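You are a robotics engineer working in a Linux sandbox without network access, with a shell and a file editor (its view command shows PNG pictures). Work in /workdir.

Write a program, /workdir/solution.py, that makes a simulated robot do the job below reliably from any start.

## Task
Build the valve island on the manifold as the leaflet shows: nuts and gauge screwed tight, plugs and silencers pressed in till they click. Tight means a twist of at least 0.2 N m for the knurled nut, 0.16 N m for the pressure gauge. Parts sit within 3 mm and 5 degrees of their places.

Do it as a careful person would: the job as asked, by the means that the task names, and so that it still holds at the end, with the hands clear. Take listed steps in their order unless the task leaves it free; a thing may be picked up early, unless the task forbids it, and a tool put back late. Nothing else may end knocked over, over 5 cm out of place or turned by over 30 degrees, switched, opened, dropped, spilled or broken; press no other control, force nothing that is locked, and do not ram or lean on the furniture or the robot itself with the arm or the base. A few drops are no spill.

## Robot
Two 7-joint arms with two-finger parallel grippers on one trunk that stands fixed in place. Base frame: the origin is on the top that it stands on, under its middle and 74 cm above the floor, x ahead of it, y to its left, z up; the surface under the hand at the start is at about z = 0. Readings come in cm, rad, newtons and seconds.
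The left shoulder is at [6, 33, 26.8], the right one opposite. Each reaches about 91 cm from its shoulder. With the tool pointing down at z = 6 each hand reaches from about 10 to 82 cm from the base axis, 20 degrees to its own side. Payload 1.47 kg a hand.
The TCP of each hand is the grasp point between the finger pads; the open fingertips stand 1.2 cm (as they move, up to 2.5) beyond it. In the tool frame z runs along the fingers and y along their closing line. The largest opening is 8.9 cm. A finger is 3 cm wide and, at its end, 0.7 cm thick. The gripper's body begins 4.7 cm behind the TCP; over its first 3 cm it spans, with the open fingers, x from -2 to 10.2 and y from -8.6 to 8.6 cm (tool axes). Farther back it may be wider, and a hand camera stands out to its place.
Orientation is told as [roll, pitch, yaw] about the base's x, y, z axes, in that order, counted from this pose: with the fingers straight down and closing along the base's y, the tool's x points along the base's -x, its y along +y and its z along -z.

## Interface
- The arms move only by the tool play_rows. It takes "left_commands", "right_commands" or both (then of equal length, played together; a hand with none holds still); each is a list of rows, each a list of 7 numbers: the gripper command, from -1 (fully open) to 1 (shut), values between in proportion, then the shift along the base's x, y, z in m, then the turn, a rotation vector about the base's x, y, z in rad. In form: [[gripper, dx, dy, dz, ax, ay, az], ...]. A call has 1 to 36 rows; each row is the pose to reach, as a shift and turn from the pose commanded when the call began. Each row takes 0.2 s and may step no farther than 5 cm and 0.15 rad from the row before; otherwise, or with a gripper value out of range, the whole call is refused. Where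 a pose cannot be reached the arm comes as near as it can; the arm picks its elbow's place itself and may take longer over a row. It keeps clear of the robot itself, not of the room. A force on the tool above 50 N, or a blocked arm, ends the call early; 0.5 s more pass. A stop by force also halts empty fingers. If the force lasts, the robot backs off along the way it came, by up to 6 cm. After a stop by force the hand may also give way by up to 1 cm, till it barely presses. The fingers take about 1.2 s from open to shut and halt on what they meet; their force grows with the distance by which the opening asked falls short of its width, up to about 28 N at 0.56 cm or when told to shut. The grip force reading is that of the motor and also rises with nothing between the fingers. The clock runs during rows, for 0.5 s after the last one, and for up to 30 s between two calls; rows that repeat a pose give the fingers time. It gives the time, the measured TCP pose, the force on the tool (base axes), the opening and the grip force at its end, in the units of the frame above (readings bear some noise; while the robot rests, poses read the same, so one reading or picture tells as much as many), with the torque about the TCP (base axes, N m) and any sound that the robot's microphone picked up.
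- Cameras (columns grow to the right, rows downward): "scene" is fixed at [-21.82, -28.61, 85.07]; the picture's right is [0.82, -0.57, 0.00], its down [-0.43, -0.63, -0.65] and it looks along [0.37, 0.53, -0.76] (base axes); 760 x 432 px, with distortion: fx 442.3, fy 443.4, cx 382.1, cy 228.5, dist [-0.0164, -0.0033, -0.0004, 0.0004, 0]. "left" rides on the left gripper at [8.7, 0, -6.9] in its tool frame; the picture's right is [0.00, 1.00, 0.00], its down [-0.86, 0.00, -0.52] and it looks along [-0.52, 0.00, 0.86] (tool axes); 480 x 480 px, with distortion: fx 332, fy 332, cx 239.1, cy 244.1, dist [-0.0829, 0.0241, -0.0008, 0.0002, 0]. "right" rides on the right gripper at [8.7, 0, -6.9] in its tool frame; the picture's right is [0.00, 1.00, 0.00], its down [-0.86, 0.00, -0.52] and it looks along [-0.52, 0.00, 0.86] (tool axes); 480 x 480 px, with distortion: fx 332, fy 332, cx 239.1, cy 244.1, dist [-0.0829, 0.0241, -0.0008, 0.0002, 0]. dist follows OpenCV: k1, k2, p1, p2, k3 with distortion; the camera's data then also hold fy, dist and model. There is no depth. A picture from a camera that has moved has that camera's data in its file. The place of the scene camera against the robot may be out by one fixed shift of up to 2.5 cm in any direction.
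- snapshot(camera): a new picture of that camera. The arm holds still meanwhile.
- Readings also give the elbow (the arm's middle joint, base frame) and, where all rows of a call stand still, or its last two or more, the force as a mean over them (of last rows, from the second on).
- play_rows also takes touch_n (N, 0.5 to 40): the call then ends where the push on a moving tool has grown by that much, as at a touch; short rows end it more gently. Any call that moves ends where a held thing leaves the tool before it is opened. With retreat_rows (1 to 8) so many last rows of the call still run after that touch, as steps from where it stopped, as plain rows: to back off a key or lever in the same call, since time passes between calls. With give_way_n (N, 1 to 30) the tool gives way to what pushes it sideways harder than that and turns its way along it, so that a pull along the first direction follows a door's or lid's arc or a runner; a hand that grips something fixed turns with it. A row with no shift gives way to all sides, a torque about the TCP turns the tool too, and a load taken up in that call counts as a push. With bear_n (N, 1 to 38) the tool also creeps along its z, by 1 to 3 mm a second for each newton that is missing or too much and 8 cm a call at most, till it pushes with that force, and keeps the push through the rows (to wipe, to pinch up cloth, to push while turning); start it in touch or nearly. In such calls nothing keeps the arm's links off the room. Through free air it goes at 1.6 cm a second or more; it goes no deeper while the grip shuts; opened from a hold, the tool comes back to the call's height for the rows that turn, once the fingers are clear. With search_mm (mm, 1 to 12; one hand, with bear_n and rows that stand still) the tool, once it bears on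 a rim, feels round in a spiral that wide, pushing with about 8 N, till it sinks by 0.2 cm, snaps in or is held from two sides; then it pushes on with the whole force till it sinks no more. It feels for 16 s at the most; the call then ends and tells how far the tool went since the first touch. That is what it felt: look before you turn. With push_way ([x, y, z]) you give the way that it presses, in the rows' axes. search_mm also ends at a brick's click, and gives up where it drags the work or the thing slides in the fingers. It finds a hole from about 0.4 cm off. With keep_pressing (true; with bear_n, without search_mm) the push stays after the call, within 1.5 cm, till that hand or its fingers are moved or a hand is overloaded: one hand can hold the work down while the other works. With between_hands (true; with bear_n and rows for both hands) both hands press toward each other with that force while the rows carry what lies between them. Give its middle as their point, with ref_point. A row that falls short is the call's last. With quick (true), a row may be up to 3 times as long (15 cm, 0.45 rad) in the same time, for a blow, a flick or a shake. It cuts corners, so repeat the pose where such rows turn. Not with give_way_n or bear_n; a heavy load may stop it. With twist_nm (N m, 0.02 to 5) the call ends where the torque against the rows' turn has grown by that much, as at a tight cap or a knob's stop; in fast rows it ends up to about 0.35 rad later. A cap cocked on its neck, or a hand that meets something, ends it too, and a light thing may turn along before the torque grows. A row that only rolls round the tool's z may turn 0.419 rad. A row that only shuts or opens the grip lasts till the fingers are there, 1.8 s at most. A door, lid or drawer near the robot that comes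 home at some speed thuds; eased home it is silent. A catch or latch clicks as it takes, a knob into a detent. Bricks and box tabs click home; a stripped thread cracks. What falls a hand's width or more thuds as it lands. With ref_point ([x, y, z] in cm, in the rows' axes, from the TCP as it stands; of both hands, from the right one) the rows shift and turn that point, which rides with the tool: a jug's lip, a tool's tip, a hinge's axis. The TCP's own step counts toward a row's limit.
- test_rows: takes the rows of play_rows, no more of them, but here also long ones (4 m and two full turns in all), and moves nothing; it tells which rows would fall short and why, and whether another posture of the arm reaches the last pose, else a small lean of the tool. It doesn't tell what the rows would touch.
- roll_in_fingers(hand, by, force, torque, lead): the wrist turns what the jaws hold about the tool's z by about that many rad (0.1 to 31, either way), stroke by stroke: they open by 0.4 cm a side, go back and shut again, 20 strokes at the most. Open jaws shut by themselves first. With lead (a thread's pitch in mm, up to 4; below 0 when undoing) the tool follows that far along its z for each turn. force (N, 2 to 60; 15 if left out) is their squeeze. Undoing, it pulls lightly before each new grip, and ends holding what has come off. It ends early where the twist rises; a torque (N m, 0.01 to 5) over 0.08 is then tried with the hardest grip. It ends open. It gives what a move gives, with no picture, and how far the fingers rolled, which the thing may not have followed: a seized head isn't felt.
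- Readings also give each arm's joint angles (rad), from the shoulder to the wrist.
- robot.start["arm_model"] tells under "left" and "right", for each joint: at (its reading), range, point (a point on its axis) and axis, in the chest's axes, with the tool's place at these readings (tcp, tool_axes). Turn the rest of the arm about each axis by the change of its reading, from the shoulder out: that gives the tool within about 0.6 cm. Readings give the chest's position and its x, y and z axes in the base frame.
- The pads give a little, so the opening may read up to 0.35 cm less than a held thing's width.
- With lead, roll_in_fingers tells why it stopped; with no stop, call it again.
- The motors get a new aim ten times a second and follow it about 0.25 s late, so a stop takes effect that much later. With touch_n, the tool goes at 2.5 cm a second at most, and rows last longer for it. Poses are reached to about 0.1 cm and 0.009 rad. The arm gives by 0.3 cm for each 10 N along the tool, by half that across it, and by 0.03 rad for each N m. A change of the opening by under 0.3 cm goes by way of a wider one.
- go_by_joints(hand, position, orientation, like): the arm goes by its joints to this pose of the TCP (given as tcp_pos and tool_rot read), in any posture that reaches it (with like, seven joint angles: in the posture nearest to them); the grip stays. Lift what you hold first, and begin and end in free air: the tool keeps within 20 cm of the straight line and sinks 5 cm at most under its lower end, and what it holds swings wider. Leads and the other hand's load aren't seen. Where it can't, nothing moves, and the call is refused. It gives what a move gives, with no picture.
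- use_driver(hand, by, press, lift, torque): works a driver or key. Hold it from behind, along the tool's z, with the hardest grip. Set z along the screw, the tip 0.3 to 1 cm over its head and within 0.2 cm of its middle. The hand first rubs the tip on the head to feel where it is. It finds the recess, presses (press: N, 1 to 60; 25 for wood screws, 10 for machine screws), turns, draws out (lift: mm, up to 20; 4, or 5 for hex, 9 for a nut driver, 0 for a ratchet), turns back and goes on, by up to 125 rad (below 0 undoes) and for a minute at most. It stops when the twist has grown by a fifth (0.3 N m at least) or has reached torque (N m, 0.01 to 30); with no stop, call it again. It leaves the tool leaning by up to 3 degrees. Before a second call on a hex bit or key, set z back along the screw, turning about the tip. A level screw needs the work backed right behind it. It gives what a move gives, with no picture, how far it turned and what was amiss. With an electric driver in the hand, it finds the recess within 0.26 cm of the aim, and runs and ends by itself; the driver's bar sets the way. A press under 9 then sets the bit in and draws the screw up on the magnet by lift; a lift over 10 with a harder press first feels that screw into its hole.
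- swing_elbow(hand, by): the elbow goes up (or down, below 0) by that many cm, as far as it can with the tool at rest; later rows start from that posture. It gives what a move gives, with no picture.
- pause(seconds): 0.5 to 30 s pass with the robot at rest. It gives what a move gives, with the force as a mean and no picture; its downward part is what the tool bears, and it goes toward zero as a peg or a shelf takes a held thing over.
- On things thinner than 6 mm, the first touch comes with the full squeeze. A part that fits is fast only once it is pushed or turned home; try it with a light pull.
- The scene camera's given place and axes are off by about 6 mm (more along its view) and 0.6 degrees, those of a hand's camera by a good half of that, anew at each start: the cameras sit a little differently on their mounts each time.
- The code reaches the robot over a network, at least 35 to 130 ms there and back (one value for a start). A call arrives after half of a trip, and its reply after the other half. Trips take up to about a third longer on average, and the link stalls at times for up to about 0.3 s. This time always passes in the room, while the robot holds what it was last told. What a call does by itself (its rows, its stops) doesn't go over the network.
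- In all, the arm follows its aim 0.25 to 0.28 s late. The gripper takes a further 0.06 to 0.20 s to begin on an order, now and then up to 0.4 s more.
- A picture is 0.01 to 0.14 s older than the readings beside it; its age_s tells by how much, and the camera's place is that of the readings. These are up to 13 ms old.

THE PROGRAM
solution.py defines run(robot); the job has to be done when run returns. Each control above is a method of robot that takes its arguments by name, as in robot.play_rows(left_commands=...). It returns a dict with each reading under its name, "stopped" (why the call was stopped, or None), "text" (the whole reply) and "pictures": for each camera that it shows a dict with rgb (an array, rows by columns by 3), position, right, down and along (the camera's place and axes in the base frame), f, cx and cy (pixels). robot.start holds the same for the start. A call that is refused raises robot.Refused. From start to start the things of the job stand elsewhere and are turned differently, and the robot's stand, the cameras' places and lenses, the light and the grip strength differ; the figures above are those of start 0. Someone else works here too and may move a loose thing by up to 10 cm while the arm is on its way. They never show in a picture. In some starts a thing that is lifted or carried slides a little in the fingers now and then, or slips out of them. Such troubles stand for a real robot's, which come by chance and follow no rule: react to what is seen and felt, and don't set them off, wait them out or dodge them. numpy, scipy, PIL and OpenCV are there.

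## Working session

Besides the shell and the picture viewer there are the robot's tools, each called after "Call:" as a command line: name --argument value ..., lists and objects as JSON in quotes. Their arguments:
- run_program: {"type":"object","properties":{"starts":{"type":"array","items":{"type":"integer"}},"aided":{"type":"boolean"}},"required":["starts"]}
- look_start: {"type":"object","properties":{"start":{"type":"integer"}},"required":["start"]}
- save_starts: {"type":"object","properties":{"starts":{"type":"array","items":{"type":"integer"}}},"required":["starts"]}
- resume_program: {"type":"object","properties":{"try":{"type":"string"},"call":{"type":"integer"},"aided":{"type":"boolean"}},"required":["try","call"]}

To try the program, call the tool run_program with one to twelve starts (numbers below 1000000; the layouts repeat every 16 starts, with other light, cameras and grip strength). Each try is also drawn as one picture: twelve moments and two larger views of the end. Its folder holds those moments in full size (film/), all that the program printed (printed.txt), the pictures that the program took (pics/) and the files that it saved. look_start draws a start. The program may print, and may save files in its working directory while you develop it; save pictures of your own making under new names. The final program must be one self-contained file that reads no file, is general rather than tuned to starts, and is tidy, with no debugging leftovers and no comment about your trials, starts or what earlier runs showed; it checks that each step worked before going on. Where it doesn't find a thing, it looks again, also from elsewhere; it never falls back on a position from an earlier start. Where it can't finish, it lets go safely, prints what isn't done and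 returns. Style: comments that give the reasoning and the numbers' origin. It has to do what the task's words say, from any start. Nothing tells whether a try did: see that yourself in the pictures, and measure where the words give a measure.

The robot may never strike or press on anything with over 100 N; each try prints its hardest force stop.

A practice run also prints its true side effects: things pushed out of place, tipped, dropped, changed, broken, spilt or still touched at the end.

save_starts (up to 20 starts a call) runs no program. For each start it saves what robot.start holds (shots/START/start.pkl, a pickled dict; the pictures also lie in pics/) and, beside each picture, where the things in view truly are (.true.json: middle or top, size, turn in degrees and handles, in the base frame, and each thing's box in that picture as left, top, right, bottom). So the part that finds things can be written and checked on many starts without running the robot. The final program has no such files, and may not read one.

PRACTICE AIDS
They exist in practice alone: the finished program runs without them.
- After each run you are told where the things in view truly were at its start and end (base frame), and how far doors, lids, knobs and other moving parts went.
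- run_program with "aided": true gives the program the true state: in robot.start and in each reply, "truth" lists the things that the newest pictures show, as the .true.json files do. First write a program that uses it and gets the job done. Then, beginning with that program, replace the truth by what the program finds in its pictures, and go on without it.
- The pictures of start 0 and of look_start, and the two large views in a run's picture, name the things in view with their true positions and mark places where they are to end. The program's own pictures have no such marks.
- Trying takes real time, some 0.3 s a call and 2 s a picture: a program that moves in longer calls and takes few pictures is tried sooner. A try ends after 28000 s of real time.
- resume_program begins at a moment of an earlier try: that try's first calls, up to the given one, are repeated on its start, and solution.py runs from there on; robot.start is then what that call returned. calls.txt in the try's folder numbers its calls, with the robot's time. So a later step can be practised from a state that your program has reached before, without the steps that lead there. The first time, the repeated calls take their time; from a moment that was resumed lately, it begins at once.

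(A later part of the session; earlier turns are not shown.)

```bash
cd /workdir/dev/src; cat 80_handling.py
```

```text
# --------------------------------------------------------------------------------------
# Taking parts and putting them in
# --------------------------------------------------------------------------------------
TIGHT = {NUT: 0.2, GAUGE: 0.16}  # N m, as the task says
CLICKS = (PLUG, SILENCER)


class Seat:
    """A part's place on the manifold.

    The part meets the rim of its hole or the top of its stud `depth` cm above that place, and is
    surely in once it has sunk by `entry` more: about half of what it sinks without force.
    """

    def __init__(self, name, kind, pose, depth, entry):
        self.name, self.kind, self.pose, self.depth, self.entry = name, kind, pose, depth, entry
        # A thread is best started with the tool upright, which can turn it at once.
        self.site = Site(same_poses(kind, pose), depth + 0.7, 4.0, lean_cost=2.0 if kind in TIGHT else 0.5)
        self.part = None  # what is in it,
        self.suspect = False  # whether working on that has gone wrong,
        self.fast = False  # whether it has been felt to be home, clicked or tight,
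        self.done = False  # and whether it has then been found in its place


def approach(hand, access):
    """Travels to where an access begins, with the fingers as it wants them."""
    hand.other.park()
    if hand.held is None:
        hand.grip(min(access.opening, hand.asked))
    if effort(hand.joints - access.joints) > 0.05:
        hand.travel(access.joints)
    if hand.held is None:
        hand.grip(access.opening)


def close_in(hand, access, pose, step, name):
    """Goes on by feel to a pose. An access that doesn't get there is shunned from then on."""
    if hand.line(pose, step=step, touch_n=6):
        hand.shunned.append(access.joints)
        raise Trouble(f"the hand was stopped on its way to the {name}")


def withdraw(hand, way):
    """Goes back out along a way, straight up at first."""
    rise = way[1][2, 3] - hand.aim[2, 3]
    if rise > 0.1:
        hand.nudge(rise * Z, step=min(0.4 * rise + 0.3, 1.5))
    if hand.line(way[-1]):
        raise Trouble("the hand stopped on its way out")


def fit_held(picture, shape, pose):
    """Fits a held part's edges with no more freedom than a grasp's and the camera's errors need.

    The camera lies between the planes of the pads, so the fingers hide nothing of the part.
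    """
    across, closing, along = picture.tool[:3, :3].T
    freedom = np.array([(*0.06 * across, 0, 0, 0), (*0.1 * closing, 0, 0, 0), (*0.05 * along, 0, 0, 0),
                        (0, 0, 0, *0.01 * closing), (0, 0, 0, *0.01 * along)])
    return fit_edges(shape, pose, [picture], freedom, reaches=(4, 2.5, 1.5, 1.5))


def squared(hold, faces):
    """A hold with the faces drawn in between the pads and squared to them."""
    _, axis, _, middle = (hold @ faces.pose)[:3].T
    return shift(-middle[1] * Y) @ turn_about(middle, np.cross(axis, Y * np.sign(axis[1]))) @ hold


def take(hand, part, plan):
    """Grips a part, sees that it is between the fingers as planned, and lifts it."""
    access, faces = plan.accesses[0], plan.faces
    try:
        close_in(hand, access, access.way[1], 0.5, part.kind.name)
        close_in(hand, access, access.way[0], 0.3, part.kind.name)
        hand.settle(access.way[0])
        hand.grip(0.0)
        if not -0.4 < hand.opening - faces.width < 0.3:
            raise Trouble(f"the fingers shut to {hand.opening:.1f} cm on the {part.kind.name}")
        hold = squared(inverse(hand.pose) @ access.place, faces)
        picture = hand.snapshot()
        if part.kind is NUT:  # only from this close are its two sides told apart for sure
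            hold = max((hold, hold @ turn_about(NUT_SHAPE.middle, math.pi * Y)),
                       key=lambda hold: fit_held(picture, NUT_SHAPE, hand.pose @ hold)[1])
        pose, support = fit_held(picture, part.kind.shape, hand.pose @ hold)
        log('   gripped', part.kind.name, 'support %.2f' % support, *difference(inverse(hand.pose) @ pose, hold), log_truth(part, picture, hand.pose @ hold))  #DBG
        # The same doubt three times over comes from the light rather than from the part.
        if support < 0.38 and hand.refusals < 2:
            hand.refusals += 1
            raise Trouble(f"the {part.kind.name} is not between the fingers as it should be")
        hand.held, hand.faces, hand.hold, hand.sure, hand.refusals = part, faces, hold, True, 0
        hand.cell.room.parts.remove(part)
        part.in_the_way = False
    except Trouble:
        hand.grip(access.opening)
        part.sharpness = min(part.sharpness, SHARP / 2)
        raise
    finally:
        withdraw(hand, access.way)


def let_go(hand, opening):
    """Opens the fingers and tells the room where the part is."""
    part, hand.held = hand.held, None
    part.pose = hand.pose @ hand.hold
    hand.cell.room.parts.append(part)
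    hand.grip(opening)
    return part


def follow_slip(hand):
    """Sees whether the held part has slid or tipped between the pads, and if so notes its hold.

    One picture hardly tells a shift along the line of sight, so slips count by how likely they
    are: weight pulls a part down and tips it about the pads, but doesn't push it aside.
    """
    picture, shape = hand.snapshot(), hand.held.kind.shape
    known, (_, closing, _, pads) = hand.pose @ hand.hold, hand.pose[:3].T
    slips = np.array(list(itertools.product(np.arange(-1, 7) * 0.25, *[np.arange(-3, 4) * 0.3] * 2)))
    doubts = 0.08 + np.abs(slips) @ (0.03, 0.4, 0.12) + 0.1 * (slips[:, 0] < 0)
    found, best = known, fit_held(picture, shape, known)[1]
    log('   hold', hand.held.kind.name, 'support %.2f' % best, log_truth(hand.held, picture, known))  #DBG
    for doubt, (drop, aside, tip) in sorted(zip(doubts, slips), key=rating):
        if 0.85 - doubt < best:  # no picture bears out more of the edges than that
            break
        guess = shift(aside * np.cross(closing, Z) - drop * Z) @ turn_about(pads, tip / shape.radius * closing)
        pose, support = fit_held(picture, shape, guess @ known)
        if support - doubt > best and support > 0.5:
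            found, best = pose, support - doubt
    if found is not known:
        hand.hold = squared(inverse(hand.pose) @ fit_held(picture, shape, found)[0], hand.faces)
        log('   SLIP', 'merit %.2f' % best, *difference(hand.pose @ hand.hold, known), log_truth(hand.held, picture, hand.pose @ hand.hold))  #DBG
    return found is not known


def set_down(hand, access):
    """Sets the held part on the open table, where whatever it touches first is the table."""
    try:
        if not hand.line(access.way[1], step=0.5, touch_n=6):
            hand.line(moved(access.way[0], -0.8 * Z), step=0.12, touch_n=2.5)
        part = let_go(hand, access.opening)
        part.pose, part.sharpness = moved(part.pose, (access.place - part.pose)[2, 3] * Z), SHARP / 2
        part.moves += 1
    finally:
        withdraw(hand, access.way)


def pushers(corners):
    """Poses of the shut hand 0.7 cm behind a thing on the level z = 0 that is to go along x.
    Yields each with a cost and a group, as for grasps."""
    balls, top = hand_balls(0.0), corners[:, 2].max()
    turns = itertools.product(range(4), np.arange(-3, 4) * 0.26)
    for group, (quarter, lean) in enumerate(turns):
        tool = turn(Z, quarter * math.pi / 2) @ turn(Y, lean) @ FINGERS_DOWN @ shift(-fingertip(0.0) * Z)
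        centres = apply(tool, balls[:, :3])
        fronts, lows = centres[:, 0] + balls[:, 3], centres[:, 2] - balls[:, 3]
        for height, aside in itertools.product((0.5, 0.4 * top), (0, 0.7, -0.7)):
            lift = height - lows.min()
            back = corners[:, 0].min() - 0.7 - fronts[lows + lift < top].max()
            # A finger's broad back keeps a part straighter than its edge does.
            yield shift((back, aside, lift)) @ tool, abs(aside) + height + 2 * (1 - quarter % 2), group


def plan_shove(cell, part):
    """How to push a part toward the open with the shut fingers. That is planned like a grasp of
    nothing behind it, which has to serve before, during and after the push."""
    solids, corners = cell.room.solids([part]), apply(part.pose, part.kind.shape.corners)
    standing = [solid for solid in solids + COLUMNS if solid.high[2] > part.middle[2]]
    lengthwise = max(part.pose[:2, :3].T, key=lambda axis: round(np.linalg.norm(axis), 1))
    best, nothing = NO_PLAN, Faces((0, 0, 0), "y", 0.0, (0, 0))
    for length, eighth in itertools.product((8, 4), range(8)):
        here = flat(*part.middle[:2], corners[:, 2].min(),
                    math.atan2(*lengthwise[::-1]) + eighth * math.pi / 4)
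        ahead = here[:3, 0]
        room = clearance(corners + np.arange(length)[:, None, None] * ahead, np.zeros(len(corners)), standing)
        cost = AMPLE - room[-1] + 2 * (8 - length)
        if (cost < best.cost and room.min() > min(room[0], 0) - 0.1
                and cell.room.on_table(part.middle + length * ahead, 6)):
            tools, costs, groups = zip(*pushers(apply(inverse(here), corners)))
            grasps = Grasps(tools, [nothing] * len(tools), np.add(costs, cost), groups)
            sites = [Site(shift(way * ahead)[None] @ here, 3.5, 4.0, margins=(0.0,))
                     for way in (0, length / 2, length)]
            best = min(best, plan_grasp(cell.hands, part.kind, grasps, sites, solids),
                       key=lambda plan: plan.cost)
    return best


def shove(part, plan):
    """Pushes a part as planned, till something holds it up at the latest."""
    hand, (begin, _, end) = plan.hand, plan.accesses
    approach(hand, begin)
    way = begin.way
    try:
        close_in(hand, begin, way[1], 0.5, part.kind.name)
        close_in(hand, begin, way[0], 0.3, part.kind.name)
        hand.line(end.way[0], step=0.5, touch_n=8)
        by = (hand.aim - way[0])[:3, 3] * (1, 1, 0)
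        hand.nudge(-0.8 * unit(by))
        way = shift(by - 0.8 * unit(by)) @ way
        part.pose, part.sharpness = moved(part.pose, by - unit(by)), 0.0
    finally:
        withdraw(hand, way)


class Insertion:
    """Putting the held part into its seat, by feel."""

    def __init__(self, hand, seat, access):
        self.hand, self.seat, self.access = hand, seat, access
        self.clicked = False

    @property
    def height(self):
        """How far the part stands above its place, if it has not slid in the fingers."""
        return (self.hand.pose @ self.hand.hold)[2, 3] - self.seat.pose[2, 3]

    def listen(self):
        self.clicked |= bool(re.search(r"heard:.*(snap|click)", self.hand.cell.reply["text"]))
        log('      height', self.height, 'clicked' if self.clicked else '')  #DBG

    def sink(self, to, force, step=0.12):
        """Lowers the part to a height, or till it bears. The robot stops 0.25 s late, which at
        0.12 cm a row adds some 4 N. Returns whether it bore."""
        stopped = self.hand.nudge((to - self.height) * Z, step=step, touch_n=force)
        self.listen()
        return bool(stopped)

    def search(self):
        """Has the robot feel round with the part, and push it in as far as it will go."""
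        # A part that comes free on its stud runs down at a speed that grows with the force.
        hand, force = self.hand, 16 if self.seat.kind is PLUG else 8 if self.seat.depth > 4 else 10
        still = [(0.0, hand.aim)] * 2
        found = hand.play(still, bear_n=force, search_mm=4, push_way=[0, 0, -1])
        self.listen()
        if not found:  # the spiral has ended anywhere, and may be pushing the part aside
            hand.play(still * 3, give_way_n=2)
            hand.aim = hand.pose

    def run(self):
        hand, seat = self.hand, self.seat
        try:
            self.find_entry()
            if seat.kind in TIGHT:
                self.start_thread()
            else:
                seat.fast = self.click() if seat.kind in CLICKS else self.slide()
            seat.part = let_go(hand, self.access.opening)
            seat.part.pose, seat.part.fitted = seat.pose, True
        except Trouble:
            hand.sure = False
            raise
        finally:
            withdraw(hand, self.access.way)

    def find_entry(self):
        """Studs and holes have 0.05 cm of play, so a part often lands on their chamfer and needs
        a search. That reaches 0.4 cm; more tries lie along the pads, where a part may slide.

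        A part that hangs lower than thought meets the rim early, so the first touch counts.
        """
        hand, seat = self.hand, self.seat
        home, rim = self.access.place @ inverse(hand.hold), seat.depth
        for offset in (0, 0.4, -0.4):
            above = moved(home, offset * unit(np.cross(home[:3, 1], Z)) + (rim + 0.45) * Z)
            if not hand.line(above, step=0.5, touch_n=6):
                hand.settle(above)
                self.sink(seat.depth - seat.entry - 0.4, 4)
            rim = max(rim, self.height)
            if rim > seat.depth + 1.0:
                hand.shunned.append(self.access.joints)
                raise Trouble(f"something is in the way over the place of the {seat.name}")
            if self.height > seat.depth - seat.entry:
                self.search()
            if self.height < rim - seat.entry:
                return
            hand.nudge((rim + 0.45 - self.height) * Z)
        raise Trouble(f"the {seat.name} finds no way in")

    def slide(self):
        """Down the stud, where a search frees a part that binds, and onto the pin that holds the
        part straight."""
        hand = self.hand
        stud = apply(self.seat.pose, self.seat.kind.shape.prisms[1].base)
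        for _ in range(2):
            if self.height > 1.1 and self.sink(1.0, 8, step=0.5):
                self.search()
        for yaw in (0, 0, 0.025, -0.05, 0.075, -0.1, 0.05):  # half a degree is 0.04 cm at the pin
            if yaw:
                hand.line(shift(0.2 * Z) @ turn_about(stud, yaw * Z) @ hand.aim, step=0.2)
            bore = self.sink(-0.5, 10, step=0.15)
            if self.height < 0.15:
                return bore and self.height > -0.2
            # The stud, which guides the part by now, is to have its way with the tool.
            hand.line(moved(hand.aim, (hand.pose - hand.aim)[:3, 3] * (1, 1, 0)))
        if self.height > 0.9:
            raise Trouble(f"the {self.seat.name} sticks {self.height:.1f} cm above its place")
        return False

    def click(self):
        """Pushes the part past its catch, which takes up to 15 N; the pads slip at about 20 N."""
        if not self.clicked or self.height > 0.13:
            self.sink(-0.6, 15)
        if abs(self.height) > 0.15:
            return False
        if not self.clicked:  # a click may go unheard: a light pull tells
            self.clicked = bool(self.hand.nudge(0.5 * Z, step=0.07, touch_n=3)) and self.height < 0.2
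            self.sink(-0.3, 5)
        return self.clicked

    def start_thread(self):
        """Turns the part under a light push, as far as there is room, before it is let go."""
        hand, axis = self.hand, self.seat.pose[:3, 3]
        poses = np.array([turn_about(axis, -angle * Z) @ hand.aim for angle in np.arange(1, 13) * 0.125])
        joints, solids, count = hand.joints, hand.surroundings(), 0
        balls = hand_balls(self.access.opening)
        for pose in poses:
            (joints,), (valid,) = hand.arm.solve(pose[None], seed=joints)
            if not valid or abs(joints[6]) > 2.6 or hand.slack(joints[None], solids, balls)[0] < 0.1:
                break
            count += 1
        if count:
            hand.play([(0.0, moved(pose, -0.1 * Z)) for pose in poses[:count]], twist_nm=0.2)
            turned = turn_about(axis, difference(hand.aim, self.access.way[0])[1] * Z)
            self.access = self.access._replace(way=turned @ self.access.way)


def plan_upright(cell, seat, point, width, opening, spans):
    """A hand, and its access with the fingers straight down to a point in a seat's frame, from
    which it can roll clockwise by one of these numbers of sixteenths of half a turn."""
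    rolls = turn(Z, -np.arange(32) * math.pi / 16)
    tools = seat.pose @ shift(point) @ rolls @ FINGERS_DOWN @ shift(-fingertip(width) * Z)
    ways = Site(None, 3.5, 1.5).ways(tools)
    slack = way_slack(ways, width, opening, cell.room.solids([seat.part]), 0.05)
    best = (np.inf, None, None, 0)
    for hand, posture in itertools.product(cell.hands, POSTURES):
        costs, joints = arm_costs(hand, ways, [posture])
        costs = np.where(slack > 0.05, costs + 1.2 * np.maximum(0.5 - slack, 0), np.inf)
        for begin, span in itertools.product(range(32), spans):
            index = (begin + np.arange(span + 1)) % 32
            cost = costs[index].max() + (24 / span if span else 0)  # short strokes take longer
            if cost < best[0] and np.abs(np.diff(joints[index], axis=0)).max(initial=0) < 0.5:
                best = (cost, hand, Access(cost, seat.pose, ways[:, begin], joints[begin], opening), span)
    if best[1] is None:
        raise Trouble(f"no hand gets at the {seat.name} from above")
    log('   upright', best[1].name, 'cost', best[0], 'span', best[3], best[2].joints)  #DBG
    return best[1:]


def press(cell, seat):
    """Presses on a seat's part with the shut fingertips, hard enough for a catch if it has one.
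    Returns by how much its top then stands too high."""
    # Valves and coils are pressed over the pin that they sit on, clear of their stud.
    shape = seat.kind.shape
    point = (-1.7, 0, shape.prisms[0].length) if shape.long else (0, 0, shape.corners[:, 2].max())
    hand, access, _ = plan_upright(cell, seat, point, 0.0, 0.0, [0])
    approach(hand, access)
    try:
        if not hand.line(moved(access.way[0], 1.7 * Z), step=0.5, touch_n=6):
            hand.settle(hand.aim)
            hand.line(moved(access.way[0], -1.2 * Z), step=0.15, touch_n=4 if seat.kind in TIGHT else 20)
        log('   pressed', seat.name, hand.pose[2, 3] - access.way[0][2, 3])  #DBG
        return hand.pose[2, 3] - access.way[0][2, 3]
    finally:
        withdraw(hand, access.way)


class Screwing:
    """Running a nut or the gauge down its thread, stroke by stroke, and tightening it."""

    def __init__(self, cell, seat):
        self.seat, self.tight = seat, TIGHT[seat.kind]
        faces = FACES[seat.kind][0]
        # The pads are long enough to cover the part all the way down its thread.
        tips = (0, 0, 0.45 if seat.kind is NUT else 1.9)
        self.hand, self.access, span = plan_upright(cell, seat, tips, faces.width, faces.width + 0.9,
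                                                    (16, 12, 8, 6, 4))
        self.width = faces.width
        self.stroke = 0.985 * span * math.pi / 16  # just short of half a turn at the most
        self.angle = self.turned = 0.0

    def poses(self, to, step):
        """The tool's poses from here to an angle of the stroke. Going forward it sinks a little
        faster than the thread does, so as to keep a light push on it."""
        angles = np.linspace(self.angle, to, math.ceil(abs(to - self.angle) / step) + 1)
        return [moved(self.centre, -0.03 * angle * Z, -angle * Z) for angle in (*angles[1:], to)]

    def turn(self, to, step, **options):
        """Turns the part on to an angle of the stroke. Returns whether that was cut short."""
        stopped = self.hand.play([(0.0, pose) for pose in self.poses(to, step)], **options)
        if stopped:
            halfway = moved(self.centre, spin=-self.stroke / 2 * Z)
            to = self.stroke / 2 - difference(self.hand.aim, halfway)[1][2]
        self.angle, self.turned = to, self.turned + to - self.angle
        return bool(stopped)

    def regrip(self):
        """Opens, rolls back to the stroke's beginning and shuts."""
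        hand = self.hand
        back = [(self.access.opening, pose) for pose in [hand.aim] * 2 + self.poses(0.0, 0.4)]
        if hand.play(back * bool(self.angle) + [(0.0, self.centre)] * 2):
            raise Trouble(f"the fingers met something round the {self.seat.name}")
        self.angle = 0.0
        if abs(hand.opening - self.width) > 0.4:
            raise Trouble(f"the fingers shut to {hand.opening:.1f} cm on the {self.seat.name}")

    def tighten(self):
        """Turns on in small steps and reads the twist at rest. Returns the most that it held for
        two steps; that is all the pads can give once they ride over the nut's corners, which they
        do every eighth of a turn."""
        twists, most = [], 0.0
        while most < 1.5 * self.tight and len(twists) < 22:
            if self.angle > self.stroke - 0.05:
                self.regrip()
            self.turn(self.angle + 0.05, 0.06)
            twists.append(self.hand.reading("torque")[2])
            most = max(most, np.mean(twists[-2:]) if len(twists) > 1 else 0)
        log('   twists', np.array(twists), 'most', most, 'turned', self.turned)  #DBG
        return most

    def run(self):
        """Returns True once the part is tight, or False if the arm has to come anew first."""
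        hand, access = self.hand, self.access
        approach(hand, access)
        self.seat.suspect = True
        try:
            close_in(hand, access, access.way[0], 0.5, self.seat.name)
            hand.settle(access.way[0])
            self.centre = hand.aim
            # The threads take 41 and 25 rad. The gauge's wide drum doesn't slip in the pads, so
            # it is turned slowly enough for a stop to come in time.
            while self.turned < 60:
                self.regrip()
                if self.turned and abs(hand.joints[2] - access.joints[2]) > 0.6:
                    return False  # the robot has let the elbow wander
                if self.turn(self.stroke, 0.4 if self.seat.kind is NUT else 0.22, twist_nm=0.13):
                    if self.tighten() > 1.1 * self.tight:
                        return True
            raise Trouble(f"the {self.seat.name} turns without getting tight")
        finally:
            hand.grip(access.opening)
            way = access.way.copy()
            way[:, :3, :3] = hand.aim[:3, :3]
            withdraw(hand, way)
```

```bash
cd /workdir/dev/src; cat 85_job.py 90_run.py 05_debug.py
```

```text
# --------------------------------------------------------------------------------------
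# The job
# --------------------------------------------------------------------------------------
def leaflet_seats(manifold):
    """The 19 places in the leaflet's order; stations count from the silencers' end."""
    valves = (BLUE_VALVE, GOLD_VALVE, GOLD_VALVE, BLUE_VALVE)
    # Each layer of a station: its kinds, its x and z, and the seat's depth and entry.
    layers = ((valves, 0.0, MANIFOLD_TOP, 7.1, 0.9), ((COIL,) * 4, 0.2, 5.8, 4.1, 0.9),
              ((NUT,) * 4, STUD_X, 8.6, 1.3, 0.4), ((PLUG,) * 4, -2.2, 7.82, 0.77, 0.26))
    seats = [Seat(f"{kind.name} of station {number}", kind, manifold @ flat(x, y, z), *heights)
             for kinds, x, z, *heights in layers
             for number, (kind, y) in enumerate(zip(kinds, STATIONS), 1)]
    seats += [Seat(f"{name} silencer", SILENCER, manifold @ flat(*hole, 1.42), 1.38, 0.5)
              for name, hole in zip(("far", "near"), SILENCER_HOLES)]
    return seats + [Seat("gauge", GAUGE, manifold @ flat(*GAUGE_HOLE, 1.7), 1.1, 0.33)]


def pick_site(part):
    return Site(same_poses(part.kind, part.pose), 1.2, 7.0, margins=(1.2, 0.6))


class Job:
    def __init__(self, cell):
        self.cell, self.room = cell, cell.room
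        self.seats = leaflet_seats(cell.room.manifold)
        self.views = []  # (hand, point, picture) of the last close looks
        self.followed = []  # the points where a part was suspected and looked for

    def build(self):
        self.mark_hemmed_in()
        for seat in self.seats:
            self.fill(seat)

    def fill(self, seat):
        """Takes one step after another from how things stand, till the seat's part is in place."""
        troubles = []
        for hand in self.cell.hands:
            hand.shunned.clear()
        log('SEAT', seat.name)  #DBG
        for _ in range(80):
            try:
                holder = next((hand for hand in self.cell.hands if hand.held is not None), None)
                if self.cell.lost:
                    self.recover(seat, *self.cell.lost.pop())
                elif holder is not None:
                    self.deliver(holder, seat)
                elif seat.part is None:
                    self.fetch(seat)
                else:
                    self.finish(seat)
            except Trouble as trouble:
                troubles.append(trouble)
                log('TROUBLE', trouble)  #DBG
            if seat.done:
                return
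            if len(troubles) > 14:
                break
        raise Trouble(f"gave up on the {seat.name}" + "".join(f": {last}" for last in troubles[-1:]))

    def put_away(self):
        """Sets down whatever the hands still hold."""
        for hand in self.cell.hands:
            hand.sure = False
            for _ in range(4):
                with contextlib.suppress(Trouble):
                    if hand.held is not None:
                        self.deliver(hand, self.seats[0])

    # ---- choosing ----

    def mark_hemmed_in(self):
        """Marks the parts that the growing island would put out of reach before their turn."""
        for part in self.room.parts:
            turn_comes = [seat.kind for seat in self.seats].index(part.kind)
            if np.abs(apply(inverse(self.room.manifold), part.middle)[0]) < 16:
                solids = self.room.solids(self.room.parts)
                island = [seat.kind.solid(seat.pose, 0.15) for seat in self.seats[:turn_comes + 3]]
                now, later = (plan_grasp(self.cell.hands, part.kind, grasps_for(part.kind),
                                         [pick_site(part)], solids + more).cost for more in ([], island))
                part.in_the_way = later >= max(now + 2, 7)
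                log('   hemmed', part.kind.name, part.middle, now, later, part.in_the_way)  #DBG

    def spot(self, hand, seat, part, rest):
        """A site on the open table where this hand can leave a part for a hand that can fit it."""
        def off_best_reach(points, hand):
            return np.maximum(np.abs(np.linalg.norm(points - hand.arm.foot, axis=-1) - 43) - 8, 0)

        kind, goal = part.kind, seat.pose[:3, 3]
        points = np.mgrid[10:62:2, -80:80:2, 1:2].reshape(3, -1).T
        points = points[self.room.on_table(points, 8)]
        free = np.min([solid.distance(points) for solid in self.room.solids([part]) + COLUMNS
                       if solid.high[2] > 0.5], 0)
        fitter = min(self.cell.hands, key=lambda hand: off_best_reach(goal, hand))
        if part.moves % 3 != 2 and off_best_reach(goal, hand) < 12:
            fitter = hand
        merit = np.minimum(free, 12) - 0.25 * (off_best_reach(points, hand) + off_best_reach(points, fitter))
        merit[free < kind.shape.radius + 0.5] = -np.inf
        places = []
        for _ in range(3):
            point = points[merit.argmax()]
            merit[np.linalg.norm(points - point, axis=1) < 8] = -np.inf
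            for yaw in kind.yaws(rest, 8):
                pose = turn(Z, yaw) @ rest
                pose = moved(pose, (point - apply(pose, kind.shape.middle)) * (1, 1, 0))
                places.append(same_poses(kind, pose))
        return Site(np.concatenate(places), 1.2, 7.0)

    def stage(self, hand, seat, part, rest):
        """Where to set a part down in one of its ways of lying, and what it then costs to go on.

        Unless it is upright, only a leaning grasp takes it further: it has to lie so that the
        hand has room for that.
        """
        site = self.spot(hand, seat, part, rest)
        if rest is part.kind.rests[0]:
            return site, 9
        options = [(None, np.inf)]
        for extra, onward in ((9, seat.site), (16, self.spot(hand, seat, part, part.kind.rests[0]))):
            plan = plan_grasp(self.cell.hands, part.kind, grasps_for(part.kind), [site, onward],
                              self.room.solids([part]))
            if plan is not NO_PLAN:
                options.append((Site(plan.accesses[0].place[None], 1.2, 7.0), extra + plan.cost / 2))
        return min(options, key=lambda option: option[1])

    def plan(self, hands, part, seat):
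        """How to get a part, loose or held, to its seat; and whether that goes directly.

        If not, it is first set down in the open: upright if it can be, or else on end or as it lies.
        """
        kind, solids = part.kind, self.room.solids([part])
        if hands[0].held is part:
            sites = []
            grasps = Grasps([inverse(hands[0].hold)], [hands[0].faces], [0], [0], leeway=-0.08)
        else:
            sites = [pick_site(part)]
            grasps = grasps_for(kind)
        best = direct = NO_PLAN
        if kind is seat.kind and (hands[0].sure or sites):
            best = direct = plan_grasp(hands, kind, grasps, sites + [seat.site], solids)
        own_seat = next(seat for seat in self.seats if seat.kind is kind and not seat.done)
        ups = same_poses(kind, part.pose)[:, 2, :3]
        lying = max(kind.rests, key=lambda rest: (ups @ rest[2, :3]).max())
        for rest, hand in itertools.product(kind.stages + [lying], hands):
            wear = 8 * part.moves  # moving a part about again and again leads nowhere
            if best.cost < wear + (9 if rest is kind.rests[0] else 13):
                continue
            anywhere = plan_grasp([hand], kind, grasps, sites + [self.spot(hand, own_seat, part, rest)], solids)
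            if anywhere is NO_PLAN:
                continue
            site, extra = self.stage(hand, own_seat, part, rest)
            plan = NO_PLAN if site is None else plan_grasp([hand], kind, grasps, sites + [site], solids)
            if plan is NO_PLAN:
                plan, extra = anywhere, 30 if rest is lying else 22
            if plan.cost + extra + wear < best.cost:
                best = plan._replace(cost=plan.cost + extra + wear)
        log('   plan', kind.name, part.middle, 'tilt %.0f' % math.degrees(tilt_of(part.pose)), 'sharp %.0f' % part.sharpness, 'direct' if best is direct else 'RESTAGE', log_plan(best))  #DBG
        return best, best is direct

    # ---- looking ----

    def look_at(self, point, distance, afresh=()):
        """Pictures a place with the hand that is better placed for it."""
        hands = sorted(self.cell.hands, key=lambda hand: abs(np.linalg.norm(point - hand.arm.foot) - 38))
        for hand in hands:
            try:
                picture = hand.view(point, distance, leans=(-0.3, 0, -0.54, -0.8, 0.3, -1.1),
                                    unlike=self.last_views(hand, point))
            except Trouble:
                if hand is hands[-1]:
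                    raise
            else:
                self.views = self.views[-2:] + [(hand, point, picture)]
                self.room.observe(picture, afresh)
                return picture

    def last_views(self, hand, point):
        return [picture for other, place, picture in self.views
                if other is hand and np.linalg.norm(place - point) < 3]

    def look_closely(self, part):
        """Looks at a part from up to three sides till it shows sharply. One that is partly hidden
        from every side has to do as it shows; one that is not recognised at all isn't there."""
        part.sharpness = min(part.sharpness, SHARP / 4)
        for distance in (17, 20, 24):
            self.look_at(part.middle, distance, [part])
            if part not in self.room.parts or part.sharpness >= SHARP:
                return
        if part.sharpness > SHARP / 4:
            part.sharpness = SHARP
        else:
            self.room.parts.remove(part)

    def loose(self, kind):
        return [part for part in self.room.parts if part.kind is kind and not part.fitted]

    def search(self, kind):
        pictures = []
        for _, picture in self.cell.sweep():
            pictures.append(picture)
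            self.room.observe(picture)
            if self.loose(kind):
                return
        self.follow_up(kind, pictures)
        if not self.loose(kind):
            raise Trouble(f"no loose {kind.name} is to be seen")

    def follow_up(self, kind, pictures):
        """Looks closely where most pictures hint at a part that none of them bears out. If it isn't
        recognised from there either, it may lean on something, so it is pushed off that."""
        def near(point, other):
            return np.linalg.norm((point - other)[:2]) < kind.shape.radius

        def promise(point):
            score = sum(score for score, part in hunches if near(part.middle, point))
            return score / 3 ** sum(near(place, point) for place in self.followed)

        hunches = [hunch for picture in pictures for hunch in self.room.hunches(picture, kind)]
        if not hunches:
            return
        point, known = max((part.middle for _, part in hunches), key=promise), len(self.loose(kind))
        self.followed.append(point)
        picture = self.look_at(point, 22)
        part = next((part for _, part in self.room.hunches(picture, kind) if near(part.middle, point)), None)
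        log('   hunch', kind.name, point, promise(point), len(self.loose(kind)) - known, part and part.middle)  #DBG
        if part is not None and len(self.loose(kind)) <= known:
            self.push_out(part)

    # ---- the steps ----

    def fetch(self, seat):
        """Goes for the part that is easiest to bring to a seat, and takes it if it is as expected."""
        parts = [part for part in self.room.parts if part.in_the_way] or self.loose(seat.kind)
        if not parts:
            return self.search(seat.kind)
        options = []
        for part in sorted(parts, key=lambda part: (-part.moves, tilt_of(part.pose), -part.sharpness)):
            options.append((*self.plan(self.cell.hands, part, seat), part))
            if options[-1][0].cost < 3.5:
                break
        plan, direct, part = min(options, key=lambda option: option[0].cost)
        if not direct or plan is NO_PLAN:
            blurred = [part for part in parts if part.sharpness < SHARP]
            if blurred:
                return self.look_closely(blurred[0])
        if plan is NO_PLAN:
            return self.push_out(part)

        hand = plan.hand
        approach(hand, plan.accesses[0])
        picture = hand.look()
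        self.room.observe(picture, [part])
        log('   seen', part in self.room.parts, 'sharp %.0f' % part.sharpness, log_truth(part, picture))  #DBG
        if part not in self.room.parts:
            return self.look_at(part.middle, 34)  # it can't have been moved far
        if part.sharpness < SHARP:
            return self.look_closely(part)
        plan, _ = self.plan([hand], part, seat)
        if plan is not NO_PLAN:
            access = plan.accesses[0]
            by, spin = difference(access.way[-1], hand.aim)
            if (np.linalg.norm(by) < 2.5 and np.linalg.norm(spin) < 0.3
                    and np.abs(access.joints - hand.joints).max() < 0.5):
                hand.grip(access.opening)
                hand.line(access.way[-1])
                try:
                    take(hand, part, plan)
                except Trouble:
                    if part in self.room.parts:  # it may have been moved at the last moment
                        self.look_at(part.middle, 30, [part])
                    raise

    def push_out(self, part):
        """Shoves a part that can't be taken as it lies, and looks where it has got to."""
        plan = plan_shove(self.cell, part)
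        log('   shove', part.kind.name, part.middle, log_plan(plan))  #DBG
        if plan is NO_PLAN:
            part.in_the_way = False
            raise Trouble(f"no hand gets at a {part.kind.name}")
        shove(part, plan)
        self.look_at(part.middle, 28)

    def deliver(self, hand, seat):
        """Brings the held part to its seat, or to where it can be taken better."""
        plan, direct = self.plan([hand], hand.held, seat)
        if plan is NO_PLAN:
            raise Trouble(f"there is no place for the {hand.held.kind.name} as it is held")
        access = plan.accesses[0]
        approach(hand, access)
        if not direct:
            set_down(hand, access)
        elif not follow_slip(hand):
            Insertion(hand, seat, access).run()

    def recover(self, seat, kind, point):
        """Looks for a part that has got away. It may have dropped into its seat."""
        known, pictures = len(self.loose(kind)), []
        over_seat = kind is seat.kind and np.linalg.norm((point - seat.pose[:3, 3])[:2]) < 5
        for distance in (30, 40, 52):
            pictures.append(self.look_at(point * (1, 1, 0), distance))
            if len(self.loose(kind)) > known:
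                return
            if over_seat and self.shows(seat, pictures[-1], 0.7):
                seat.part = Part(kind, seat.pose)
                seat.part.fitted = seat.suspect = True
                return self.room.parts.append(seat.part)
        self.follow_up(kind, pictures)

    @staticmethod
    def shows(seat, picture, within):
        """Whether a picture shows a seat's part within so many cm of its place."""
        freedom = np.diag([0.1, 0.1, 0.3, 0.02, 0.02, 0.03])
        pose, support = fit_edges(seat.kind.shape, seat.pose, [picture], freedom, reaches=(8, 5, 3, 2, 2))
        by, spin = difference(pose, seat.pose)
        log('   SEATED', seat.name, 'support %.2f' % support, by, spin, log_truth(Part(seat.kind, seat.pose), picture))  #DBG
        return support > 0.42 and np.linalg.norm(by) < within and np.linalg.norm(spin) < 0.07

    def finish(self, seat):
        """One step toward a part that is fast in its seat and known to be in its place. Where a
        picture doesn't show that, the fingertips have the last word."""
        hand = min(self.cell.hands, key=lambda hand: hand.parked)
        if seat.fast and self.shows(seat, hand.look(), 0.27):
            seat.done = True
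        elif seat.kind in TIGHT and not seat.fast and not seat.suspect:
            seat.fast = Screwing(self.cell, seat).run()
            seat.suspect = False
        else:
            self.feel(seat)

    def feel(self, seat):
        """Presses on a seat's part and acts on the height at which that stands."""
        height, part = press(self.cell, seat), seat.part
        # A part that still stands on its pin or its catch is at least 0.33 cm too high.
        seat.done = abs(height) < 0.18 and (seat.fast or seat.kind not in TIGHT)
        if seat.done:
            return
        seat.fast = seat.suspect = False
        if height < -0.3:
            seat.part = None
            self.room.parts.remove(part)
            self.cell.lost.append((seat.kind, seat.pose[:3, 3]))
        elif seat.kind not in TIGHT or height > seat.depth - seat.entry:
            # It is taken out, to be set down and looked at before it is put in anew.
            site = Site(same_poses(seat.kind, moved(seat.pose, height * Z)), seat.site.rise - height, 4.0)
            plan = plan_grasp(self.cell.hands, seat.kind, grasps_for(seat.kind), [site, seat.site],
                              self.room.solids([part]))
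            if plan is not NO_PLAN:
                approach(plan.hand, plan.accesses[0])
                take(plan.hand, part, plan)
                seat.part, part.fitted, plan.hand.sure = None, False, False
        raise Trouble(f"the top of the {seat.name} was {height:.1f} cm off its height")


def run(robot):
    cell, job = Cell(robot), None
    pickle.dump(dict(robot.start), open('start.pkl', 'wb'))  #DBG
    try:
        for tries_left in (2, 1, 0):
            try:
                cell.survey()
                break
            except Trouble:
                log('TROUBLE in survey', traceback.format_exc()[-200:])  #DBG
                if not tries_left:
                    raise
        R = cell.room; pickle.dump((R.manifold, R.plate, R.leaflet, R.low, R.high, R.right_limit, {h.name: h.mount for h in cell.hands}), open('room.pkl', 'wb')); log('SURVEY', [sum(p.kind is k for p in R.parts) for k in KINDS])  #DBG
        job = Job(cell)
        job.build()
        print("The valve island is built.")
    except (Trouble, robot.Refused) as trouble:
        undone = [seat.name for seat in job.seats if not seat.done] if job else ["all of it"]
        print(f"Stopped, {trouble}. Not done: {', '.join(undone)}.")
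        if job:
            job.put_away()
    except Exception: log(traceback.format_exc()); print(traceback.format_exc()[-600:])  #DBG
    for hand in cell.hands:
        with contextlib.suppress(Trouble):
            hand.park()
    print("done", job and sum(seat.done for seat in job.seats), cell.reply["time"])  #DBG
import pickle, time, os, traceback
np.set_printoptions(precision=2, suppress=True, linewidth=200)
_LOG = [None]; _N = [0]; _T = [0.0]; _VERBOSE = False
def log(*a):
    if _LOG[0] is None: _LOG[0] = open('log.txt', 'w')
    _LOG[0].write('%6.1f ' % _T[0] + ' '.join(('%.2f' % v) if isinstance(v, (float, np.floating)) else str(v) for v in a) + '\n'); _LOG[0].flush()
def log_reply(hand, what):
    L = hand.cell.reply; h = hand.name; _T[0] = L['time']
    extra = [l for l in L['text'].split('\n') if not l.startswith(('time', 'left_', 'right_', 'chest', 'left joints', 'right joints', 'head pan', 'stopped', 'truth'))]
    log('    ', h[0], what, L[h + '_tcp_pos'], 'err', hand.pose[:3, 3] - hand.aim[:3, 3], 'F', L[h + '_ft_force'], 'Tz', L[h + '_torque'][2], 'op', L[h + '_opening'], L[h + '_grip_force'], 'q3,7', L[h + '_joint angles'][2], L[h + '_joint angles'][6], (L['stopped'] or '')[:110], str(extra)[:300] if extra else '')
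def log_picture(cell, name, reply, picture):
    names = {'sweep': 'over', 'survey': 'cal', 'look_at': 'look', 'fetch': 'hover', 'take': 'grip', 'follow_slip': 'hold', 'finish': 'seated'}
    why = next((names[f.name] for f in traceback.extract_stack()[::-1] if f.name in names), 'other')
    d = {k: v for k, v in cell.reply.items() if k not in ('text', 'pictures', 'arm_model')}
    p = dict(reply['pictures'][name]); p['rgb'] = cv2.imencode('.png', p['rgb'])[1]
    d.update(truth=reply.get('truth'), pic=p, cam=name, why=why, pose=picture.pose, hold=[(h.held and KINDS.index(h.held.kind), h.hold) for h in cell.hands])
    pickle.dump(d, open('p%03d_%s.pkl' % (_N[0], why.replace(' ', '_')), 'wb')); log('   picture', _N[0], name, why); picture.number = _N[0]; picture.truth = reply.get('truth'); _N[0] += 1
def log_pose(T):
    return '%s yaw %.1f tilt %.1f' % (T[:3, 3], math.degrees(yaw_of(T)), math.degrees(tilt_of(T)))


def log_truth(part, picture, pose=None):
    pose = part.pose if pose is None else pose
    mid = apply(pose, part.kind.shape.middle)
    near = [t for t in getattr(picture, 'truth', None) or [] if all(w in t['name'] for w in part.kind.name.split())]
    if not near: return ''
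    t = min(near, key=lambda t: np.linalg.norm(mid - t['centre']))
    return 'TRUTH off %s dyaw %.1f tilt %.1f/%s' % (mid - t['centre'], math.degrees(wrap(yaw_of(pose) - math.radians(t['yaw'] + 90))), math.degrees(tilt_of(pose)), t['tilt'])
def log_plan(plan):
    if plan.hand is None: return 'no plan'
    return '%s cost %.1f w%.1f ' % (plan.hand.name, plan.cost, plan.faces.width) + ' | '.join('%.1f at %s lean %.0f open %.1f q %s' % (a.cost, a.way[0][:3, 3], math.degrees(lean_of(a.way[0])), a.opening, a.joints) for a in plan.accesses)
```

```bash
cd /workdir; cp -r dev/src /tmp/src_before_tidy; grep -l -E "Traceback|Error" runs/*/printed.txt 2>/dev/null | tr '\n' ' '; echo; for f in $(grep -l -E "Traceback|Error" runs/0[12]*/printed.txt); do echo $f; grep -E "Error|error" $f | cut -c1-160 | tail -1; done; cd dev/src; for f in *.py; do [ $f = 05_debug.py ] || awk -v f=${f:0:2} 'length($0)>100 && !/#DBG/ {print f":"NR":"$0}' $f; done
```

```text
runs/014_start16/printed.txt runs/014_start17/printed.txt runs/014_start18/printed.txt runs/014_start19/printed.txt runs/014_start20/printed.txt runs/014_start21/printed.txt runs/014_start22/printed.txt runs/014_start23/printed.txt runs/018_start0/printed.txt runs/020_start45/printed.txt 
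runs/014_start16/printed.txt
runs/014_start17/printed.txt
runs/014_start18/printed.txt
runs/014_start19/printed.txt
runs/014_start20/printed.txt
runs/014_start21/printed.txt
runs/014_start22/printed.txt
runs/014_start23/printed.txt
runs/018_start0/printed.txt
runs/020_start45/printed.txt
TypeError: can't multiply sequence by non-int of type 'numpy.bool'
10:147:    lows, highs = np.array([(solid.low, solid.high) for solid in solids]).transpose(1, 0, 2)[..., None]
20:31:COLUMNS = [Solid.between((x - radius, y - radius, 0), (x + radius, y + radius, top), 1.05, cylinder=True)
20:146:            rates = np.concatenate([np.cross(axes, tools[:, None, :3, 3] - points), lever * axes], 2)
30:26:    """A hand camera's picture with its pose and lens, and the pixels that the robot leaves clear."""
30:68:        return self.on_level(np.dstack(np.meshgrid(np.arange(2, width, 4), np.arange(2, height, 4))), 0)
30:106:        on_table, on_plate = ((expected == MATERIAL[name]) & (self.clear > 0) for name in ("table", "plate"))
30:115:        self.costs = np.dstack([material_cost(self.colours, name).astype(np.float16) for name in MATERIALS])
32:53:        total = cv2.GaussianBlur(np.dstack([weight[..., None] * (small - usual), weight]), (0, 0), 6)
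33:47:                                                  * (1.4 if prism.length else 0.8) for prism in prisms], UNKNOWN)
33:62:        outlines = [np.vstack([prism.corners, self.points[(self.owners == index) & (self.radius > 10)]])
33:86:                cv2.fillConvexPoly(canvas, cv2.convexHull(pixels[own][ahead[own]]), int(values[i]), shift=3)
33:92:        one, other = ((normals * sight).sum(1) > 0 for normals in (self.normals, self.other_normals))
33:134:SILENCER_SHAPE = Shape(rod("white", (0, 0, 1.73), Z, 2.45, 1.6), rod("white", (0, 0, 4.18), Z, 0.28, 1.34),
33:135:                       rod("navy", (0, 0, 1.73), -Z, 0.35, 1.6), rod("navy", (0, 0, 1.38), -Z, 1.38, 0.74))
33:137:                    rod("white", (0, 0, 3.88), Z, 0, 3.88), rod("brass", (0, 0, 1.92), -Z, 0.72, 1.4),
33:149:                       *(block("metal", (0, y - 0.2, 0.3), y * Y, 2.4, 0.6, 3.8) for y in (-17.8, 17.8)),
35:30:        return [0.0] if self.round and abs(pose[2, 2]) > 0.99 else np.arange(count) * math.tau / count
35:68:        return self.kind.solid(self.pose, 0.15 if self.fitted else min(3 / max(self.sharpness, 1), 0.6))
36:16:    pixels, points = picture.level_view(middle - 0.8 * above, middle + 0.8 * above, MANIFOLD_TOP, step)
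36:66:    return (manifold, PORT_POINTS[near], picture.project(spots[nearest[near]])) if near.sum() > 4 else None
38:17:    colours = sum(sample(picture.tones, line + side * along[:, None]) for side in (-1.2, 0, 1.2)) / 3
39:25:        layers = [cv2.resize(window[..., i:i + 4], (2 * half + 1,) * 2, interpolation=cv2.INTER_AREA)
39:37:        gains, plain = (self.gains[rows, columns, which] for which in (materials[prisms], materials[0]))
39:41:                near = cv2.dilate(np.uint8(canvas == 1 + index), np.ones((7, 7)))[rows, columns] > inside
39:43:                gains[inside] = np.maximum(gains, plain)[inside] + np.clip(20 * step - 2.5, -2.5, 2.5)
39:47:        whole = cv2.contourArea(cv2.convexHull(picture.project(apply(pose, shape.corners)).astype(np.float32)))
39:70:            index = ((rows + steps) * size + columns + steps) * len(MATERIALS) + canvas[rows, columns]
39:84:            gains = np.maximum(self.cut_out(there, 1.3 * shape.radius, scale)[0], 0) / (scale * density) ** 2
39:91:                matches = self.match(shape, shift((0, 0, level)) @ poses, pixel, 0.5 * shape.radius + 0.3)
39:93:                peaks = np.flatnonzero((scores >= np.roll(scores, 1)) & (scores >= np.roll(scores, -1)))
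39:105:        poses = np.array([turn_about(middle, yaw * Z) @ pose for yaw in (-0.1, -0.05, 0, 0.05, 0.1)])
39:131:        found = [self.judge(kind, self.aligned(kind.shape, pose)) for score, kind, pose in guesses[:12]
39:149:        disc = cv2.getStructuringElement(cv2.MORPH_ELLIPSE, (max(3, int(0.6 / pixel_size) | 1),) * 2)
39:150:        _, _, stats, middles = cv2.connectedComponentsWithStats(cv2.morphologyEx(odd, cv2.MORPH_OPEN, disc))
40:19:        return ((points[..., :2] > self.low + margin) & (points[..., :2] < self.high - margin)).all(-1)
40:48:            solids.append(Solid.between((-9.5, -10.5, 0), (9.5, 10.5, PLATE_TOP + 0.55), 0.12, self.plate))
40:50:            solids += [Solid.between((-5.2, -18, 0), (5.2, 17.6, MANIFOLD_TOP), 0.12, self.manifold),
40:52:            solids += [Solid.between((STUD_X - 0.4, y - 0.4, 0), (STUD_X + 0.4, y + 0.4, STUD_TOP), 0.15,
40:80:        inside = -np.max(np.abs(apply(inverse(self.plate), picture.on_level(pixel, 3.0))[:2]) - (9.5, 10.5))
40:100:            if doubtful or share > 0.5 and (part in afresh or density * share ** 3 > 1.3 * part.sharpness):
40:128:        surplus = [part for part in self.parts if not part.fitted and counts[part.kind] > part.kind.count]
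50:106:            count = max(1, math.ceil(np.linalg.norm(by) / step), math.ceil(np.linalg.norm(spin) / 0.13))
50:107:            poses += [moved(begin, by * part, spin * part) for part in np.arange(1, count + 1) / count]
50:139:        return np.minimum(self.arm.clearance(joints, solids), clearance(centres, balls[:, 3], solids))
50:155:        return np.array([base_angle - third, shoulder, third, elbow, 0, math.pi - shoulder - elbow, roll])
50:193:        return self.quickest(goal, vias[self.slack(vias, solids, self.balls()) > TRAVEL_GAP], solids)
50:244:        if stray < 14 and way[:, 2].min() > min(way[0, 2], way[-1, 2]) - 3 and steady and self.go(end):
50:299:        self.travel(next((joints for joints in best if self.route(joints, solids) is not None), best[0]))
60:102:            group[-1][0], {hand.name: hand.mount for hand in self.hands}, [seen for _, seen in group])
70:70:            group = next(groups) + np.clip(np.round((tips - faces.best)[:, 0] / 4.5), -1, 1).astype(int)
70:97:        return np.array([tools, risen, risen @ shift(-self.back / 2 * Z), risen @ shift(-self.back * Z)])
70:106:            fit[some] = (rows[some][:, :3] @ balls[:, :3].T - balls[:, 3]).min(1) > -rows[some][:, 3]
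70:169:    apart = np.min([clearance(apply(tools, balls[:, :3]), balls[:, 3], other_arm) for tools in ways], 0)
80:18:        self.site = Site(same_poses(kind, pose), depth + 0.7, 4.0, lean_cost=2.0 if kind in TIGHT else 0.5)
80:58:    freedom = np.array([(*0.06 * across, 0, 0, 0), (*0.1 * closing, 0, 0, 0), (*0.05 * along, 0, 0, 0),
80:118:    slips = np.array(list(itertools.product(np.arange(-1, 7) * 0.25, *[np.arange(-3, 4) * 0.3] * 2)))
80:125:        guess = shift(aside * np.cross(closing, Z) - drop * Z) @ turn_about(pads, tip / shape.radius * closing)
80:141:        part.pose, part.sharpness = moved(part.pose, (access.place - part.pose)[2, 3] * Z), SHARP / 2
80:153:        tool = turn(Z, quarter * math.pi / 2) @ turn(Y, lean) @ FINGERS_DOWN @ shift(-fingertip(0.0) * Z)
80:160:            yield shift((back, aside, lift)) @ tool, abs(aside) + height + 2 * (1 - quarter % 2), group
80:174:        room = clearance(corners + np.arange(length)[:, None, None] * ahead, np.zeros(len(corners)), standing)
80:305:            self.clicked = bool(self.hand.nudge(0.5 * Z, step=0.07, touch_n=3)) and self.height < 0.2
80:312:        poses = np.array([turn_about(axis, -angle * Z) @ hand.aim for angle in np.arange(1, 13) * 0.125])
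80:317:            if not valid or abs(joints[6]) > 2.6 or hand.slack(joints[None], solids, balls)[0] < 0.1:
80:341:                best = (cost, hand, Access(cost, seat.pose, ways[:, begin], joints[begin], opening), span)
80:359:            hand.line(moved(access.way[0], -1.2 * Z), step=0.15, touch_n=4 if seat.kind in TIGHT else 20)
80:374:        self.hand, self.access, span = plan_upright(cell, seat, tips, faces.width, faces.width + 0.9,
85:58:        raise Trouble(f"gave up on the {seat.name}" + "".join(f": {last}" for last in troubles[-1:]))
85:79:                                         [pick_site(part)], solids + more).cost for more in ([], island))
85:96:        merit = np.minimum(free, 12) - 0.25 * (off_best_reach(points, hand) + off_best_reach(points, fitter))
85:118:        for extra, onward in ((9, seat.site), (16, self.spot(hand, seat, part, part.kind.rests[0]))):
85:122:                options.append((Site(plan.accesses[0].place[None], 1.2, 7.0), extra + plan.cost / 2))
85:128:        If not, it is first set down in the open: upright if it can be, or else on end or as it lies.
85:147:            anywhere = plan_grasp([hand], kind, grasps, sites + [self.spot(hand, own_seat, part, rest)], solids)
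85:151:            plan = NO_PLAN if site is None else plan_grasp([hand], kind, grasps, sites + [site], solids)
85:163:        hands = sorted(self.cell.hands, key=lambda hand: abs(np.linalg.norm(point - hand.arm.foot) - 38))
85:223:        part = next((part for _, part in self.room.hunches(picture, kind) if near(part.middle, point)), None)
85:231:        """Goes for the part that is easiest to bring to a seat, and takes it if it is as expected."""
85:236:        for part in sorted(parts, key=lambda part: (-part.moves, tilt_of(part.pose), -part.sharpness)):
85:312:        pose, support = fit_edges(seat.kind.shape, seat.pose, [picture], freedom, reaches=(8, 5, 3, 2, 2))
85:343:            site = Site(same_poses(seat.kind, moved(seat.pose, height * Z)), seat.site.rise - height, 4.0)
```

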